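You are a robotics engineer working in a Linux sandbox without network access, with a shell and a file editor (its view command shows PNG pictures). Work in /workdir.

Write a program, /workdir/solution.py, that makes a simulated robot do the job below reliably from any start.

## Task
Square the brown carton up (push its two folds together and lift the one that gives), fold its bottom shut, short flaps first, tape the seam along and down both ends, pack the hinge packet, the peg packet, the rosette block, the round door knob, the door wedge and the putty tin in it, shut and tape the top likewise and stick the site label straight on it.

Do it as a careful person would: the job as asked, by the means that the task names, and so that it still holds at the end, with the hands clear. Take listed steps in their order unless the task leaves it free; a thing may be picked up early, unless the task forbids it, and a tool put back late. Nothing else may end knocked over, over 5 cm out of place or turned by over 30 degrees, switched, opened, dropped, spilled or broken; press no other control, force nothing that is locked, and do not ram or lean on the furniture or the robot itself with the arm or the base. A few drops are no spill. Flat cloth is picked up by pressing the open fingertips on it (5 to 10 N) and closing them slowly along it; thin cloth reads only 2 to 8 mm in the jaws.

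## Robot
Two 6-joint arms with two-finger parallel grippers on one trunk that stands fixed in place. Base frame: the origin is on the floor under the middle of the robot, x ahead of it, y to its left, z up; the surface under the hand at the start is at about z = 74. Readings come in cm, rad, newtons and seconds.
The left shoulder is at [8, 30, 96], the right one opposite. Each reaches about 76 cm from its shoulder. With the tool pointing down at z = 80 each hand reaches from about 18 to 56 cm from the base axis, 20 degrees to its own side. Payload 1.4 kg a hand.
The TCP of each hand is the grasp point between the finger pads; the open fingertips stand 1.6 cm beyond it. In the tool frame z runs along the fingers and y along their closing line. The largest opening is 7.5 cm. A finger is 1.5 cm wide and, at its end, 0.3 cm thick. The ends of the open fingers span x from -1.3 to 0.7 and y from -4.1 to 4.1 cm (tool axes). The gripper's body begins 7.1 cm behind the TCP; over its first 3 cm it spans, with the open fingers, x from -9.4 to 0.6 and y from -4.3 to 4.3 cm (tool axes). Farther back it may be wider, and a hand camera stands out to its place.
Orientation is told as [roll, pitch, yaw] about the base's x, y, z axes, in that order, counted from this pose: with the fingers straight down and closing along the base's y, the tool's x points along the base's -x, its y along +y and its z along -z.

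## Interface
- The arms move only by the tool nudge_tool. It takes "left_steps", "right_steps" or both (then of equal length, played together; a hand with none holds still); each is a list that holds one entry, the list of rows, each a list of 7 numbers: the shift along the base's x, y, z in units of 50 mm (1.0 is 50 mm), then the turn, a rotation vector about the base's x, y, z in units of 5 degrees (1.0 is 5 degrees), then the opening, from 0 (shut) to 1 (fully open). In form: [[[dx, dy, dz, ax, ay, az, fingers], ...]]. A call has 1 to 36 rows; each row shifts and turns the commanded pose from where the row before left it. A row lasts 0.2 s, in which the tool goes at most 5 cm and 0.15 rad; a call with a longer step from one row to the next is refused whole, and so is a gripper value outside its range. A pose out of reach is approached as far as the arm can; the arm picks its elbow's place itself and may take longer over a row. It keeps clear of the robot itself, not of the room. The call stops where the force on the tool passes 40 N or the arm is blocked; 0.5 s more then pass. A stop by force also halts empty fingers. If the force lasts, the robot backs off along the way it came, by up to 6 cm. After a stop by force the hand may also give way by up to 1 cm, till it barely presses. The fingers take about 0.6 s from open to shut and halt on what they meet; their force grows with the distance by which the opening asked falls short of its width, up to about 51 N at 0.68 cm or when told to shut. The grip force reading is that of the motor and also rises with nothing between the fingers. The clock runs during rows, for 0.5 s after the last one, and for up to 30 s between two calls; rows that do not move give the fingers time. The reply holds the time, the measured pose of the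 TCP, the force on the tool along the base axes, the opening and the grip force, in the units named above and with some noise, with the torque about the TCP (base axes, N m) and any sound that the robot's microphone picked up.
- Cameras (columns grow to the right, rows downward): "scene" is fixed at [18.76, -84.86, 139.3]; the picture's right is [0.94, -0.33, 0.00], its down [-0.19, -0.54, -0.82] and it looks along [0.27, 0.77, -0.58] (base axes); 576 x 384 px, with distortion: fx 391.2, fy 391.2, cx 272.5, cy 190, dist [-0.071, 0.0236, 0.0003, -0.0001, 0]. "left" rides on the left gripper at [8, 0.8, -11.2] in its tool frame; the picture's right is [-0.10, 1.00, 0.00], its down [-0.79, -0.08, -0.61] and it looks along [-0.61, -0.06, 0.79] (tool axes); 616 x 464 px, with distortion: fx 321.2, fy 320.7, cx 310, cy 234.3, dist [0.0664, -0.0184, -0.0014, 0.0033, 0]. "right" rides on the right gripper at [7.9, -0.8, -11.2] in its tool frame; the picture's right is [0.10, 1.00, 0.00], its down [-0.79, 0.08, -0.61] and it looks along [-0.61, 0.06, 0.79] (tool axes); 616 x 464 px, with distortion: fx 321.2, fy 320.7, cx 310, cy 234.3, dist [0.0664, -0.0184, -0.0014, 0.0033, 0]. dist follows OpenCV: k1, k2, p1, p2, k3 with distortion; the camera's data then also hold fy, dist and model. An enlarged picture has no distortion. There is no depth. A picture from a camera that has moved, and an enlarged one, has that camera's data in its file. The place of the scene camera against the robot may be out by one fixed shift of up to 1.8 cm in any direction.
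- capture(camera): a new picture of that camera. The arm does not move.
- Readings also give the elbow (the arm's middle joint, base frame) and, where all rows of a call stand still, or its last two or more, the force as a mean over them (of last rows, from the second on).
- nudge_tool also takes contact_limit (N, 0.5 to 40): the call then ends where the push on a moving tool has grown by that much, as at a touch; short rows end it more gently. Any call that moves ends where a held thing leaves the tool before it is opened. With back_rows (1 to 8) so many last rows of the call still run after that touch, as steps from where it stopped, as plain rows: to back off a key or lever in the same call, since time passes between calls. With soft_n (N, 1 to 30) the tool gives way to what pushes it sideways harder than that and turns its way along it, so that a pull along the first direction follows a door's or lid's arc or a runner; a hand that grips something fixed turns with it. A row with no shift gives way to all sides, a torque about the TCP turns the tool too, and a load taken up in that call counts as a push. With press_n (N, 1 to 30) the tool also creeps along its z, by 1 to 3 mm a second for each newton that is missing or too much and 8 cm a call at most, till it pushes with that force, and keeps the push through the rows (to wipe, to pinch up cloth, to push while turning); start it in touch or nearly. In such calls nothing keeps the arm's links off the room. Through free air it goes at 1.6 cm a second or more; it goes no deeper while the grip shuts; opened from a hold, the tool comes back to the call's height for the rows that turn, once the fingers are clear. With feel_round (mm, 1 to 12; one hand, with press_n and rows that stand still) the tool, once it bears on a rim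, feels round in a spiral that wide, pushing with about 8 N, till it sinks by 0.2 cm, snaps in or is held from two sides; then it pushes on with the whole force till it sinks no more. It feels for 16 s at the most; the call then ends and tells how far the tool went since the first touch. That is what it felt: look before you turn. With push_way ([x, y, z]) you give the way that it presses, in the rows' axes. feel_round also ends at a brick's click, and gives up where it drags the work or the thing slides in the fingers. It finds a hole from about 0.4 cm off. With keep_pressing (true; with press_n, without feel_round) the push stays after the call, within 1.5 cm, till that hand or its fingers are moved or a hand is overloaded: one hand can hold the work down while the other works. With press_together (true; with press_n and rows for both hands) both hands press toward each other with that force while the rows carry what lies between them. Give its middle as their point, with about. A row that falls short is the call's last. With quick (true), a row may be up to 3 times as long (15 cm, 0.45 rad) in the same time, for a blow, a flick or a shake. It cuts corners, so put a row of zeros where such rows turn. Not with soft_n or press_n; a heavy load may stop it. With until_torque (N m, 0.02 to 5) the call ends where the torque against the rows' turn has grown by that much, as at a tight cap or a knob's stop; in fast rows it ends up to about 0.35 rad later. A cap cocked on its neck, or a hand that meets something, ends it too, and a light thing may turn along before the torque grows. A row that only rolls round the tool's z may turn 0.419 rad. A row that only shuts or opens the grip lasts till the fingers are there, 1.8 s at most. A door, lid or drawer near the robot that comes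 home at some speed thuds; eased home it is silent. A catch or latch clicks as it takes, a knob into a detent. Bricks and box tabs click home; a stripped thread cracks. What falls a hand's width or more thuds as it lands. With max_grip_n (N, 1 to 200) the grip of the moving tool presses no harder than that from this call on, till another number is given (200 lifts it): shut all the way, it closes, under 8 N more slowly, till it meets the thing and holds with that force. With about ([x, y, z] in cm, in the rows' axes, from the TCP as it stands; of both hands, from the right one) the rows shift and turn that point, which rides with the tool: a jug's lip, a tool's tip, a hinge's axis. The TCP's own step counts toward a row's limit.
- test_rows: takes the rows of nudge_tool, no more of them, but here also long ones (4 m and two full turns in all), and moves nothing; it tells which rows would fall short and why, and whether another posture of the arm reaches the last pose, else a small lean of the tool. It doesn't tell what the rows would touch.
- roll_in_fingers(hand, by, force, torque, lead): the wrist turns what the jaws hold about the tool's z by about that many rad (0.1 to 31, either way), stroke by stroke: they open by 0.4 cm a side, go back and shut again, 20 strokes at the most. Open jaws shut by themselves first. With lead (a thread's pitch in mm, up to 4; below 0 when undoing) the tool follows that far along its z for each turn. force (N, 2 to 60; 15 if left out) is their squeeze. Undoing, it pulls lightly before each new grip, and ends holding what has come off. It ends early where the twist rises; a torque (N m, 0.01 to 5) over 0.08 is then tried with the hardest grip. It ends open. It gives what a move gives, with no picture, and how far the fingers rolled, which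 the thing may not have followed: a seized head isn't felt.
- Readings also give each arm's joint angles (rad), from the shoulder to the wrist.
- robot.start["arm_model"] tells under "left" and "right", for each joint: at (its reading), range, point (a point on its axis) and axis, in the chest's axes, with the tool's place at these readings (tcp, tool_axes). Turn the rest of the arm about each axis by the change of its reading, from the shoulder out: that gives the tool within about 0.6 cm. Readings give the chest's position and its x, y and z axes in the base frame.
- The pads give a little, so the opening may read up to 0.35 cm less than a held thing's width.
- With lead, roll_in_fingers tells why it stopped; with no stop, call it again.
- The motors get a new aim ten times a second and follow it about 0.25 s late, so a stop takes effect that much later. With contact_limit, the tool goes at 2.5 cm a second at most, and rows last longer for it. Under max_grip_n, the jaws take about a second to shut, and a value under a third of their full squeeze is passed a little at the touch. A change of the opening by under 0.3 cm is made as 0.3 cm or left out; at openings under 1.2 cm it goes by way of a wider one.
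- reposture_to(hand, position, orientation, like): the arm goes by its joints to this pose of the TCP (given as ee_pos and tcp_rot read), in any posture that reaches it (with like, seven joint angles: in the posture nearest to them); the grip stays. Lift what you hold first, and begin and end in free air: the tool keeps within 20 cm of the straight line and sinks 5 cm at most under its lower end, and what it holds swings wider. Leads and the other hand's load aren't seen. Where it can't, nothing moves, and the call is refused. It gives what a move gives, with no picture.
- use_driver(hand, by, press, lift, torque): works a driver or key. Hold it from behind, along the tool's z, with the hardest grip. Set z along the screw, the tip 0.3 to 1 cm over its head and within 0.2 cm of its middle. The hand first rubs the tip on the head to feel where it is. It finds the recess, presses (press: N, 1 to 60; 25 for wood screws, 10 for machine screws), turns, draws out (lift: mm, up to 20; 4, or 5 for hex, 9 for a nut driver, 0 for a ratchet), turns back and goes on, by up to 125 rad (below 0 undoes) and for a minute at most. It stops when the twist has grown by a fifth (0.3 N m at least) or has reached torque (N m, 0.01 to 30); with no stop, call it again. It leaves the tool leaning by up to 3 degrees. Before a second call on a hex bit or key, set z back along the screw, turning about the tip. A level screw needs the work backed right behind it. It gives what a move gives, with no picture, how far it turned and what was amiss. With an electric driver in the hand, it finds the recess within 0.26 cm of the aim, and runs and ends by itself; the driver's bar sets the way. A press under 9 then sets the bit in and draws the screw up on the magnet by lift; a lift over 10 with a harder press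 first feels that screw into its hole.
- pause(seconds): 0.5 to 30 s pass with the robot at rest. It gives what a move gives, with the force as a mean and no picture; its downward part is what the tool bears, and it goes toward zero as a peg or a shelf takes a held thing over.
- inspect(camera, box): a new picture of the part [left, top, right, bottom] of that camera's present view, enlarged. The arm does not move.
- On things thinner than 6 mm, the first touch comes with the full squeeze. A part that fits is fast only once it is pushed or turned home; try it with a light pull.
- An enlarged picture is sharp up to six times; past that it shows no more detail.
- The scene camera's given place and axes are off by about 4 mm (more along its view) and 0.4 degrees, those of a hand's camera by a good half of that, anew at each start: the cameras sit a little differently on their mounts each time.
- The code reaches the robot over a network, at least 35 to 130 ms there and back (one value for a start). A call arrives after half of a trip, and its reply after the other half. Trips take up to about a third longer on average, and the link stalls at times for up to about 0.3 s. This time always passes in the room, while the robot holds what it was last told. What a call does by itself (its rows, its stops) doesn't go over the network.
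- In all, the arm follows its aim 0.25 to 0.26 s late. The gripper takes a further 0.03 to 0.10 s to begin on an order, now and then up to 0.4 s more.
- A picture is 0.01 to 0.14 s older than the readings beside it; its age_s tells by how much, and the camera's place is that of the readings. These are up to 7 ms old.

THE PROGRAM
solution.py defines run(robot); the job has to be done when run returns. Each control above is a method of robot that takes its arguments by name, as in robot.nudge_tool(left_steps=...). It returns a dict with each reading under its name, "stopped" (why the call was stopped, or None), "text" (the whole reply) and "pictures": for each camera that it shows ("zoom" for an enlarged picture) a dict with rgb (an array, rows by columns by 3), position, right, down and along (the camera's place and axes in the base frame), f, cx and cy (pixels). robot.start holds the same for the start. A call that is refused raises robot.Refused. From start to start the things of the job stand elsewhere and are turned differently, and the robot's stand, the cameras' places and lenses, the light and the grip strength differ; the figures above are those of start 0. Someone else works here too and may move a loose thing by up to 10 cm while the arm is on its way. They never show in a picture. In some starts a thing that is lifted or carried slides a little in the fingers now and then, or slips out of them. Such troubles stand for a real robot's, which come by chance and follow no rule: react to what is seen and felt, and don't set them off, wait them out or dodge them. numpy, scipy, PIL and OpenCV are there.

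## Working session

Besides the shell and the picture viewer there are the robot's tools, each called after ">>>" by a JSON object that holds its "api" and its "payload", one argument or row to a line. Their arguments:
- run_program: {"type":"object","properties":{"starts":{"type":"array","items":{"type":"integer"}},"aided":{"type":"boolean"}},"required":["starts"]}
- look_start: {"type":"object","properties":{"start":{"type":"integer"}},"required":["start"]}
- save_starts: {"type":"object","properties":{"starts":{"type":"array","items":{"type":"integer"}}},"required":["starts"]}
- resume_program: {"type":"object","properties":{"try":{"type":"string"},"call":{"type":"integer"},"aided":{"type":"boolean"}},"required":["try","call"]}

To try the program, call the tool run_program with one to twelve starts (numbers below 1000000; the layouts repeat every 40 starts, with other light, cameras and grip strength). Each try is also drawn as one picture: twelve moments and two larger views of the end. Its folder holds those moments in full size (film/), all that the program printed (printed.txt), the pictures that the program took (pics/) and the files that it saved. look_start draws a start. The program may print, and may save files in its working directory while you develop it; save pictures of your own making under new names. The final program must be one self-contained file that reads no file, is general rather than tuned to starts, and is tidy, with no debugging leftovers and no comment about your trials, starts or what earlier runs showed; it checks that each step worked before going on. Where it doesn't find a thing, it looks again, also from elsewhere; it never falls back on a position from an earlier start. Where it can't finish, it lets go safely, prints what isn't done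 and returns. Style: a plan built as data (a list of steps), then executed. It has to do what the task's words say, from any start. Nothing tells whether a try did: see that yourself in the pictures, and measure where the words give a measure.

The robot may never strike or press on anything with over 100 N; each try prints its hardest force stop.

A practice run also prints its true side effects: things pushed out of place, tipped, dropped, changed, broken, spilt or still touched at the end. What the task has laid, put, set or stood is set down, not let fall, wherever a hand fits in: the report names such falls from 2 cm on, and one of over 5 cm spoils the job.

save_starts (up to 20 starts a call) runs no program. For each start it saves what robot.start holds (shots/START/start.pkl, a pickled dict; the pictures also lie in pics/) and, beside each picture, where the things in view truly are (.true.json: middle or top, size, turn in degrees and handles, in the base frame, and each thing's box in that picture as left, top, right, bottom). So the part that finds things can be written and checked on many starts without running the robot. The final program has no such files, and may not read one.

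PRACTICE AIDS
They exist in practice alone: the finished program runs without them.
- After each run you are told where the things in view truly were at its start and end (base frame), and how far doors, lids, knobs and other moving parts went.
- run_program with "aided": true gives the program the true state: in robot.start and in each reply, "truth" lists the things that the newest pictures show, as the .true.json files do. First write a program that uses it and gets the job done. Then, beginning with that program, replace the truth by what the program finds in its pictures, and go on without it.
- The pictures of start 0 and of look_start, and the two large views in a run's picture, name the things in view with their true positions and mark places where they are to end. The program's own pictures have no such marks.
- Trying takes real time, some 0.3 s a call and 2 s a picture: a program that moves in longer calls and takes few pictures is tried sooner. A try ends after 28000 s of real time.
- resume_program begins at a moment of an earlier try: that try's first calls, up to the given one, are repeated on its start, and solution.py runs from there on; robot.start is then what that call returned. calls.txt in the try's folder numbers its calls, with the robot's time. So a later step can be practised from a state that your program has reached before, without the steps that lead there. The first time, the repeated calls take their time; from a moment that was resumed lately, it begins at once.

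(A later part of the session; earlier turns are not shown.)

View /workdir/tmp/m.png

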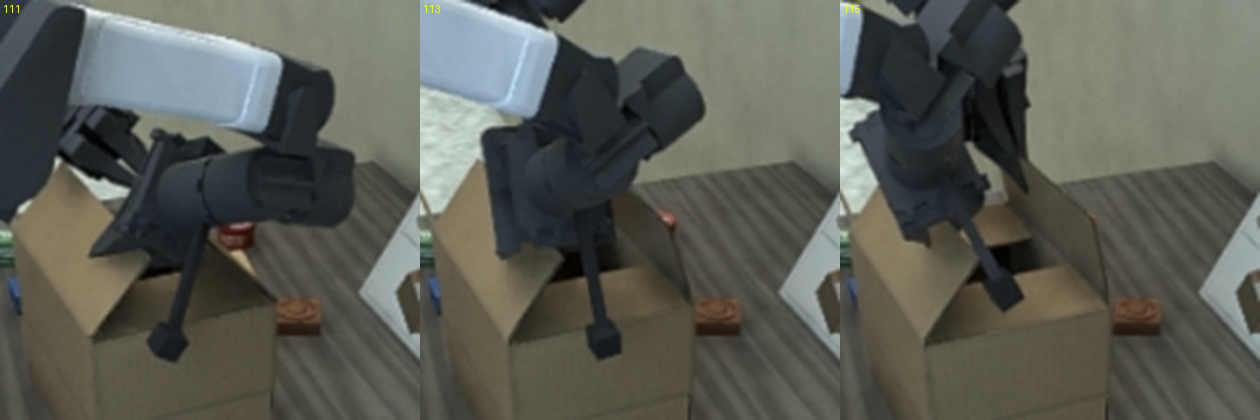

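```bash
cd /workdir; ls dev; ls runs | tail -5
```

```text
c.sh
dry.py
dv.py
e1.py
e10.py
e11.py
e12.py
e13.py
e14.py
e2.py
e3.py
e4.py
e5.py
e6.py
e7.py
e8.py
e9.py
l.sh
last.sh
lib.py
mk.sh
p.sh
r.py
s1.py
s2.py
s3.py
sq.py
sq2.py
tn.py
v.sh
042_start0
043_start0
044_start0
045_start0
046_start0
```

```bash
cd /workdir; cat dev/lib.py
```

```text
import time
DRY = globals().get("DRY", False)
import builtins
LOG = open('log.txt', 'w')
REC = open('rec.txt', 'w')
def print(*a):
    builtins.print(*a, file=LOG, flush=True)
import numpy as np
import cv2
from scipy.spatial.transform import Rotation as Rot
np.set_printoptions(precision=2, suppress=True, linewidth=160)

TABLE = 74.0
WORST, GAPS = [], []
HANDS = ('left', 'right')
DOWN = np.diag([-1.0, 1.0, -1.0])
X, Y, Z = np.eye(3)


def vec(*a):
    return np.array(a, float)


def unit(v):
    v = np.asarray(v, float)
    return v / np.linalg.norm(v)


def turn(axis, deg):
    return Rot.from_rotvec(unit(axis) * np.radians(deg)).as_matrix()


def rpy(roll=0.0, pitch=0.0, yaw=0.0):
    return Rot.from_euler('xyz', [roll, pitch, yaw], degrees=True).as_matrix() @ DOWN


def frame(z, y):
    z = unit(z)
    x = unit(np.cross(y, z))
    return np.column_stack([x, np.cross(z, x), z])


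def rotvec(R):
    return Rot.from_matrix(R).as_rotvec()


LIMITS = np.array([[-2.58, 3.01], [-1.53, 2.05], [0.04, 3.05], [-1.535, 1.535], [0.04, 3.10], [-2.055, 2.055]])


def joints(hand, p, R):
    """Joint angles for a tool pose and their least distance from a limit (rad; below 0: out of reach)."""
    s = 1.0 if hand == 'left' else -1.0
    w = p - R @ vec(4.4, 0, 16.63) - vec(6, 30 * s, 96)
    az = np.arctan2(w[1], w[0])
    L = turn(Z, -np.degrees(az)) @ R
    side = np.arcsin(np.clip(L[1, 2], -1, 1))
    pitch = np.arctan2(-L[2, 2], L[0, 2])
    if pitch < -2.0:
        pitch += 2 * np.pi
    M = (turn(Y, np.degrees(pitch) - 90) @ turn(X, np.degrees(side))).T @ L @ DOWN
    roll = np.arctan2(M[1, 0], M[0, 0])
    r, h = np.hypot(w[0], w[1]) - 2 - 7.4 * np.cos(pitch), w[2] + 7.4 * np.sin(pitch)
    d, a, b = np.hypot(r, h), 26.4, np.hypot(24.5, 6.0)
    bend = np.arccos(np.clip((d * d - a * a - b * b) / (2 * a * b), -1, 1))
    q2 = np.arctan2(r, h) - np.arctan2(b * np.sin(bend), a + b * np.cos(bend))
    q3 = bend + np.arctan2(6.0, 24.5)
    q = vec(-s * az, q2, q3, pitch - q2 - q3 + np.pi / 2, np.pi / 2 + s * side, s * roll)
    margin = min(np.min(q - LIMITS[:, 0]), np.min(LIMITS[:, 1] - q), (a + b - d) / 5.0)
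    return q, margin


STIFF = vec(80, 80, 80, 11, 10, 10)
SLACK = vec(0.007, 0.020, 0.017, 0.017, 0.013, 0.013)


class Bot:
    def __init__(self, robot):
        self.robot = robot
        self.truth = {}
        self.take(robot.start)
        self.cmd, self.aim, self.way, self.bias, self.push = {}, {}, {}, {}, {}
        self.point = {h: vec(0, 0, 1.2) for h in HANDS}
        self.load = {h: (0.0, np.zeros(3)) for h in HANDS}
        for h in HANDS:
            self.resync(h)
        self.grip = {h: min(1.0, self.r[h + '_opening'] / 7.5) for h in HANDS}
        self.memo = {}
        self.snaps = {}
        if self.r['t'] > 0.2:
            import glob, pickle
            found = [(abs(t - self.r['t']) + sum(np.linalg.norm(v['at'][h] - self.pose(h)[0]) for h in HANDS), -i, t, f)
                     for i, f in enumerate(sorted(glob.glob('/workdir/runs/*/state.pkl'))[-40:]) for t, v in pickle.load(open(f, 'rb')).items() if isinstance(v, dict) and 'at' in v]
            gap, _, t, f = min(found)
            print('resumed', f, t, round(gap, 2))
            self.__dict__.update(pickle.load(open(f, 'rb'))[t])

    def snap(self):
        import copy, pickle
        self.at = {h: self.pose(h)[0] for h in HANDS}
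        self.snaps[self.r['t']] = copy.deepcopy({k: v for k, v in self.__dict__.items() if k not in ('robot', 'r', 'snaps')})
        pickle.dump(self.snaps, open('state.pkl', 'wb'))

    def resync(self, h):
        self.cmd[h] = self.aim[h] = self.pose(h)
        self.way[h], self.bias[h], self.push[h] = np.zeros(6), np.zeros(6), np.zeros(3)

    def take(self, reply):
        if 'left_ee_pos' in reply:
            self.r = reply
            odd = [l for l in reply['text'].split('\n') if l and not l.startswith(('t:', 'left_', 'right_', 'chest', 'stops so far', 'left joints allow', 'right joints allow'))]
            if odd:
                print('   !!', ' | '.join(odd)[:300], '|| stopped:', reply['stopped'])
        if reply.get('truth'):
            self.truth.update({t['name']: t for t in reply['truth']})
        return reply

    def pose(self, h):
        return np.array(self.r[h + '_ee_pos']), Rot.from_euler('xyz', self.r[h + '_tcp_rot']).as_matrix() @ DOWN

    def force(self, h):
        return np.array(self.r[h + '_contact_force'])

    def felt(self, h):
        """The push of the hand on its work, from how far the joints trail their command."""
        q = joints(h, *self.pose(h))[0]
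        p, R, P, A = chain(h, q)
        lever = lambda point: np.cross(A, (p + R @ point - P) / 100)
        torque = STIFF * (joints(h, *self.cmd[h])[0] - q - SLACK * self.way[h]) - lever(self.load[h][1])[:, 2] * self.load[h][0]
        weight = 1 / (STIFF * SLACK + 0.2)
        return np.linalg.lstsq(lever(self.point[h]) * weight[:, None], torque * weight, rcond=None)[0]

    def wait(self, seconds):
        self.take(self.robot.pause(seconds=seconds))
        self.snap()

    def send(self, goals, **opt):
        """Plays rows of (position, rotation, opening) for each hand; False if they were cut short."""
        rows = {h: [] for h in goals}
        last = {h: self.cmd[h] for h in goals}
        for k in range(len(next(iter(goals.values())))):
            d = {h: (g[k][0] - last[h][0], rotvec(g[k][1] @ last[h][1].T)) for h, g in goals.items()}
            n = max(int(max(np.linalg.norm(a) / 4.9, np.linalg.norm(b) / 0.147)) + 1 for a, b in d.values())
            for h, g in goals.items():
                rows[h] += [[float(v) for v in (*(d[h][0] / n / 5), *(np.degrees(d[h][1]) / n / 5), g[k][2])]] * n
                last[h] = g[k][:2]
        total = len(next(iter(rows.values())))
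        size = int(np.ceil(total / np.ceil(total / 36)))
        for i in range(0, total, size):
            r = self.take(self.robot.nudge_tool(**{h + '_steps': [rr[i:i + size]] for h, rr in rows.items()}, **opt))
            for h in goals:
                self.grip[h] = rows[h][i:i + size][-1][6]
            if r['stopped'] or 'out of reach' in r['text']:
                for h in goals:
                    self.resync(h)
                return False
        self.cmd.update(last)
        self.snap()
        for h in goals:
            builtins.print(h, *joints(h, *self.cmd[h])[0].round(4), *self.r[h + '_joint angles'], *self.force(h), *self.r[h + '_moment'], *self.way[h].round(2), file=REC, flush=True)
        return True

    def command(self, h, q, push=None):
        p, R, P, A = chain(h, q)
        lever = lambda point: np.cross(A, (p + R @ point - P) / 100)
        load = (lever(self.point[h]) @ (self.push[h] if push is None else push) + lever(self.load[h][1])[:, 2] * self.load[h][0]) / STIFF
        q = q + SLACK * self.way[h] + self.bias[h] + load
        return chain(h, np.clip(q, LIMITS[:, 0] + 0.005, LIMITS[:, 1] - 0.005))[:2]

    def move(self, left=None, right=None, step=3.0, turn_step=0.11, rest=0, settle=0, **opt):
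        """Straight legs through waypoints (position, rotation, opening, push); None keeps a value."""
        ways = {h: w for h, w in (('left', left), ('right', right)) if w is not None}
        goals = {h: [] for h in ways}
        aims = {h: [] for h in ways}
        now = {h: (*self.aim[h], self.grip[h], self.push[h]) for h in ways}
        q = {h: joints(h, *self.aim[h])[0] for h in ways}
        for k in range(max(len(w) for w in ways.values())):
            to = {h: [old if k >= len(w) or i >= len(w[k]) or w[k][i] is None else w[k][i] for i, old in enumerate(now[h])]
                  for h, w in ways.items()}
            d = {h: (to[h][0] - now[h][0], rotvec(to[h][1] @ now[h][1].T)) for h in ways}
            n = max(int(max(np.linalg.norm(a) / step, np.linalg.norm(b) / turn_step) - 1e-6) + 1 for a, b in d.values())
            n = max(n, *(int(np.linalg.norm(to[h][3] - now[h][3]) / 2.5) + 1 for h in ways))
            for h in ways:
                for i in range(1, n + 1):
                    p, R = now[h][0] + d[h][0] * i / n, Rot.from_rotvec(d[h][1] * i / n).as_matrix() @ now[h][1]
                    q2, margin = joints(h, p, R)
                    if DRY:
                        P = chain(h, q2)[2][3:5]
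                        gap = np.linalg.norm(np.maximum(P[:, [0, 2]] - [14, 89], 0), axis=1).min()
                        WORST.append((round(float(margin), 2), round(float(gap), 1), h, p.round(1), q2.round(2)))
                    elif margin < 0:
                        raise RuntimeError(f'margin {h} {margin:.2f} {p} {q2}')
                    self.way[h] = np.clip(self.way[h] + (q2 - q[h]) / 0.002, -1, 1)
                    q[h] = q2
                    aims[h].append((p, R, to[h][2]))
                    goals[h].append((*self.command(h, q2, now[h][3] + (to[h][3] - now[h][3]) * i / n), to[h][2]))
            now = to
        if DRY:
            for i in range(len(aims[next(iter(ways))])):
                GAPS.append((GAP({h: aims[h][i] if h in ways else (*self.aim[h], self.grip[h]) for h in HANDS}),
                             GAP({h: goals[h][i] if h in ways else (*self.cmd[h], self.grip[h]) for h in HANDS}), self.r['t']))
        for h in ways:
            goals[h] += [goals[h][-1]] * rest
            self.aim[h], self.push[h] = (np.asarray(now[h][0], float), now[h][1]), now[h][3]
        ok = self.send(goals, **opt)
        assert ok or opt.get('contact_limit'), self.r['stopped']
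        for _ in range(settle if ok else 0):
            if not self.settle(list(ways)):
                break
        return ok

    def settle(self, hands, tol=0.12):
        goals = {}
        for h in hands:
            p, R = self.pose(h)
            if np.linalg.norm(p - self.aim[h][0]) < tol and np.linalg.norm(rotvec(R @ self.aim[h][1].T)) < 0.02:
                continue
            q = joints(h, *self.aim[h])[0]
            want = q - joints(h, p, R)[0]
            act = np.abs(want) > 0.0015
            self.bias[h] = self.bias[h] + act * want * np.where(want * self.way[h] > 0, 0.9, 0.4)
            self.way[h] = np.where(act, np.sign(want), self.way[h])
            goals[h] = [(*self.command(h, q), self.grip[h])] * 2
        return bool(goals) and self.send(goals)

    def go(self, h, *way, **opt):
        return self.move(**{h: list(way)}, **opt)

    def look(self, cam):
        return self.take(self.robot.capture(camera=cam))['pictures'][cam]

    def zoom(self, cam, box):
        return self.take(self.robot.inspect(camera=cam, box=[int(v) for v in box]))['pictures']['zoom']

    def show(self, tag='', hands=HANDS):
        for h in hands:
            p, R = self.pose(h)
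            print(f"[{tag}] t={self.r['t']:.1f} {h[0]} p={p} dp={p - self.aim[h][0]} dR={np.degrees(rotvec(R @ self.aim[h][1].T)).round(1)} F={self.force(h).round(0)} P={self.felt(h).round(1)} "
                  f"op={self.r[h + '_opening']} gf={self.r[h + '_gripper_force']} {self.r['stopped'] or ''}")


def cam_pose(target, direction, dist, up_yaw=0.0):
    """Tool pose at which the hand camera looks at target along direction from dist."""
    a = unit(direction)
    right = unit(np.cross(Z, a)) if abs(a[2]) < 0.98 else turn(Z, up_yaw) @ Y
    C = np.column_stack([right, np.cross(a, right), a])
    T = np.column_stack([vec(0, 1, 0), vec(-0.79, 0, -0.613), vec(-0.613, 0, 0.79)])
    R = Rot.from_matrix(C @ T.T).as_matrix()
    return np.asarray(target, float) - a * dist - R @ vec(8, 0, -11.2), R


def project(pic, pts):
    d = np.asarray(pts, float) - np.asarray(pic['position'])
    depth = d @ np.asarray(pic['along'])
    depth = np.where(depth > 0.5, depth, np.nan)
    x, y = d @ np.asarray(pic['right']) / depth, d @ np.asarray(pic['down']) / depth
    if pic.get('dist') is not None:
        k1, k2, p1, p2, k3 = pic['dist']
        r = x * x + y * y
        r = np.where(r < 2.0, r, np.nan)
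        g = 1 + r * (k1 + r * (k2 + r * k3))
        x, y = x * g + 2 * p1 * x * y + p2 * (r + 2 * x * x), y * g + p1 * (r + 2 * y * y) + 2 * p2 * x * y
    return np.stack([pic['f'] * x + pic['cx'], pic.get('fy', pic['f']) * y + pic['cy']], -1)


def rays(pic, px):
    px = np.asarray(px, float)
    K = np.array([[pic['f'], 0, pic['cx']], [0, pic.get('fy', pic['f']), pic['cy']], [0, 0, 1.0]])
    n = cv2.undistortPoints(px.reshape(-1, 1, 2), K, np.asarray(pic.get('dist', np.zeros(5)), float)).reshape(px.shape)
    return n[..., :1] * np.asarray(pic['right']) + n[..., 1:] * np.asarray(pic['down']) + np.asarray(pic['along'])


def on_level(pic, px, z):
    d, o = rays(pic, px), np.asarray(pic['position'])
    return o + d * (z - o[2]) / d[..., 2:]


def unwarp(pic, origin, du, dv, nu, nv, img=None):
    u, v = np.meshgrid(np.arange(nu), np.arange(nv))
    px = np.nan_to_num(project(pic, origin + u[..., None] * du + v[..., None] * dv), nan=-9).astype(np.float32)
    return cv2.remap(pic['rgb'] if img is None else img, px[..., 0], px[..., 1], cv2.INTER_LINEAR)


def carton_state(b, tag='', cams=('scene',)):
    b.truth = {}
    for c in cams:
        b.look(c)
    T = b.truth
    c = T.get('brown carton')
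    s = f"<{tag}> " + (f"c={c['centre']} yaw={c['yaw']} tilt={c['tilt']} sz={c['size']} " if c else '')
    c = T.get('brown carton inside')
    s += f"in={c['top']},{c['yaw']} " if c else ''
    s += ' '.join(''.join(w[0] for w in n.split()[2:]) + f"={t['now']:.1f}" for n, t in sorted(T.items()) if 'now' in t)
    print(s)


def chain(hand, q):
    """Tool pose, and each joint's point and axis, at the joint angles q."""
    s = 1.0 if hand == 'left' else -1.0
    axes = [-s * Z, Y, Y, Y, s * X, s * Z]
    links = [vec(6, 30 * s, 96), vec(2, 0, 0), vec(0, 0, 26.4), vec(24.5, 0, 6.0), vec(0, 0, -7.4), vec(0, 0, 0)]
    p, R, P, A = np.zeros(3), np.eye(3), [], []
    for link, axis, angle in zip(links, axes, q - vec(0, 0, 1, 1, 1, 0) * np.pi / 2):
        p = p + R @ link
        P.append(p)
        A.append(R @ axis)
        R = R @ Rot.from_rotvec(axis * angle).as_matrix()
    R = R @ DOWN
    return p + R @ vec(4.4, 0, 16.63), R, np.array(P), np.array(A)


def tip(p, R):
    return np.asarray(p, float) - R[:, 2] * 1.6


def tipof(b, h, side=0.0):
    p, R = b.pose(h)
    return p + 1.6 * R[:, 2] + side * R[:, 1]


def flat_frame(b):
    b.look('scene')
    c = b.truth['brown carton']
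    a = np.radians(c['yaw'])
    return vec(*c['centre'][:2], TABLE), vec(np.cos(a), np.sin(a), 0), vec(-np.sin(a), np.cos(a), 0), c['yaw'] + 90


def theta(b):
    b.look('scene')
    T = b.truth
    return 180 - T['brown carton back wall']['now']


ROLLER = vec(14.15, -5.05, 0)


def gun_frame(T, phi):
    s, c = np.sin(np.radians(phi)), np.cos(np.radians(phi))
    u, v = -Z * c + T * s, -Z * s - T * c
    return np.column_stack([u, v, np.cross(u, v)])


def watch(target, direction, dist):
    """Tool pose whose camera sees target in the free half of the picture."""
    a = unit(direction)
    eye = np.asarray(target, float) - a * dist
    a = turn(np.cross(a, Z), 16) @ a
    return cam_pose(eye, a, 0.0)


def spot(b, cam, point, half=60):
    pic = b.look(cam)
    u, v = np.nan_to_num(project(pic, point), nan=100.0)
    H, W = pic['rgb'].shape[:2]
    u, v = np.clip(u, half * 4 / 3, W - half * 4 / 3), np.clip(v, half, H - half)
    return b.zoom(cam, [u - half * 4 / 3, v - half, u + half * 4 / 3, v + half])


LEN, WID, HGT, FLAP = 24.0, 17.0, 10.0, 8.4


def true_carton(b, cams=('scene',), say=''):
    """Middle and axes (top, left, back) of the squared carton, from the truth."""
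    if DRY:
        return vec(44, -3, 87.6), turn(Y, 90)
    old = b.truth
    b.truth = {}
    for c in cams:
        b.look(c)
    T = b.truth
    b.truth = {**old, **T}
    sk = [t['now'] if 'back' not in n else 180 - t['now'] for n, t in T.items() if n.endswith('wall')]
    b.seen = T
    b.memo['theta'] = np.mean(sk) if sk else b.memo.get('theta', 90.0)
    s = np.radians(90 - b.memo['theta'])
    side = vec(0, -np.sin(s), np.cos(s))
    wall = dict(front=(-side * WID / 2, Z), back=(side * WID / 2, -Z), left=(Y * LEN / 2, -Y), right=(-Y * LEN / 2, Y))
    A, B = [], []
    for n, t in T.items():
        w = n.split()[2:]
        if not n.startswith('brown carton') or w == ['inside']:
            continue
        p, inward = wall[w[0] if w else 'front']
        if len(w) == 3:
            e, a = (X if w[1] == 'top' else -X), np.radians(t['now'])
            p = p + e * (5.2 if w[0] in ('front', 'back') else 4.85) + 4.2 * (e * np.cos(a) + inward * np.sin(a))
        A.append(p)
        B.append(t['centre'])
    A, B = np.array(A), np.array(B)
    R, res = Rot.align_vectors(B - B.mean(0), A - A.mean(0))
    C = R.as_matrix()
    m = B.mean(0) - C @ A.mean(0)
    if say:
        print(f'<{say}> m={m} top={C[:, 0]} left={C[:, 1]} n={len(A)} res={res:.2f} ' + ' '.join(''.join(w[0] for w in n.split()[2:]) + f"={t['now']:.0f}" for n, t in sorted(T.items()) if 'now' in t))
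    return m, C


def finger_edges():
    """Points on the long edges of the shut fingers, in tool axes."""
    h = np.linspace(-1.6, 4.6, 63)
    back = np.interp(h, [-1.6, 0, 2.5, 3.8, 4.6], [-0.6, -2, -4.5, -6.5, -9.4])
    side = 0.3 + 0.305 * (h + 1.6)
    return np.vstack([np.column_stack([x, s * side, -h]) for x in (back, 0.7 - 0.07 * (h + 1.6)) for s in (1, -1)])


def against(edge, way, R, depth):
    """TCP position at which the shut fingers, depth below a level edge, touch it from the side opposite to way."""
    pts = finger_edges() @ R.T
    level = pts[:, 2].min() + depth
    reach = (pts[pts[:, 2] <= level] @ way).max()
    along = np.cross(Z, way)
    return edge - Z * level - way * reach - along * (1.2 * R[:, 2] @ along)


def true_box(b, cams=('scene',), say=''):
    """Middle, long direction (to the left wall), short direction (to the back wall) of the carton."""
    if DRY:
        return b.memo.get('box', (vec(42, 3, 87.6), turn(Z, 5) @ Y, turn(Z, -14) @ X))
    m, C = true_carton(b, cams)
    sk = np.radians(90 - b.memo['theta'])
    a, s = C[:, 1], C @ vec(0, -np.sin(sk), np.cos(sk))
    if say:
        print(f'<{say}> m={m} a={np.degrees(np.arctan2(a[1], a[0])):.0f}/{a[2]:.2f} s={np.degrees(np.arctan2(s[1], s[0])):.0f}/{s[2]:.2f} th={b.memo["theta"]:.0f} ' + ' '.join(''.join(w[0] for w in n.split()[2:]) + f"={t['now']:.0f}" for n, t in sorted(b.seen.items()) if 'flap' in n))
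    return m, a, s


def play(robot, plan, first=0):
    b = Bot(robot)
    if b.r['t'] > 0.2:
        first = b.memo.get("step", first - 1) + 1
    else:
        first = 0
    for k, (step, *args) in list(enumerate(plan))[first:]:
        b.memo['step'] = k
        step(b, *args)
        print(f'== {k} {step.__name__} done at t={b.r["t"]:.1f}')
        if DRY and WORST:
            w, g = min(WORST, key=lambda w: w[0]), min(w[1] for w in WORST)
            if w[0] < 0.1 or g < 7.5:
                builtins.print(f'{step.__name__}: margin {w[0]} {w[2]} {w[3]} {w[4]} body gap {g}')
            WORST.clear()
            a, c = min(GAPS, key=lambda g: g[0][0]), min(GAPS, key=lambda g: g[1][0])
            if a[0][0] < 2.5 or c[1][0] < 1:
                builtins.print(f'{step.__name__}: hands {a[0]} | commanded {c[1]}')
            GAPS.clear()


def swing(h, start, end, lift=0.0):
    """Waypoints from one pose to another, evenly through the joints."""
    q0, q1 = joints(h, *start)[0], joints(h, *end)[0]
    n = int(np.abs(q1 - q0).max() / 0.12) + 1
    way = [chain(h, q0 + (q1 - q0) * i / n)[:2] for i in range(1, n + 1)]
    return [(p + Z * lift * np.sin(np.pi * (i + 1) / n), R) for i, (p, R) in enumerate(way)]
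```

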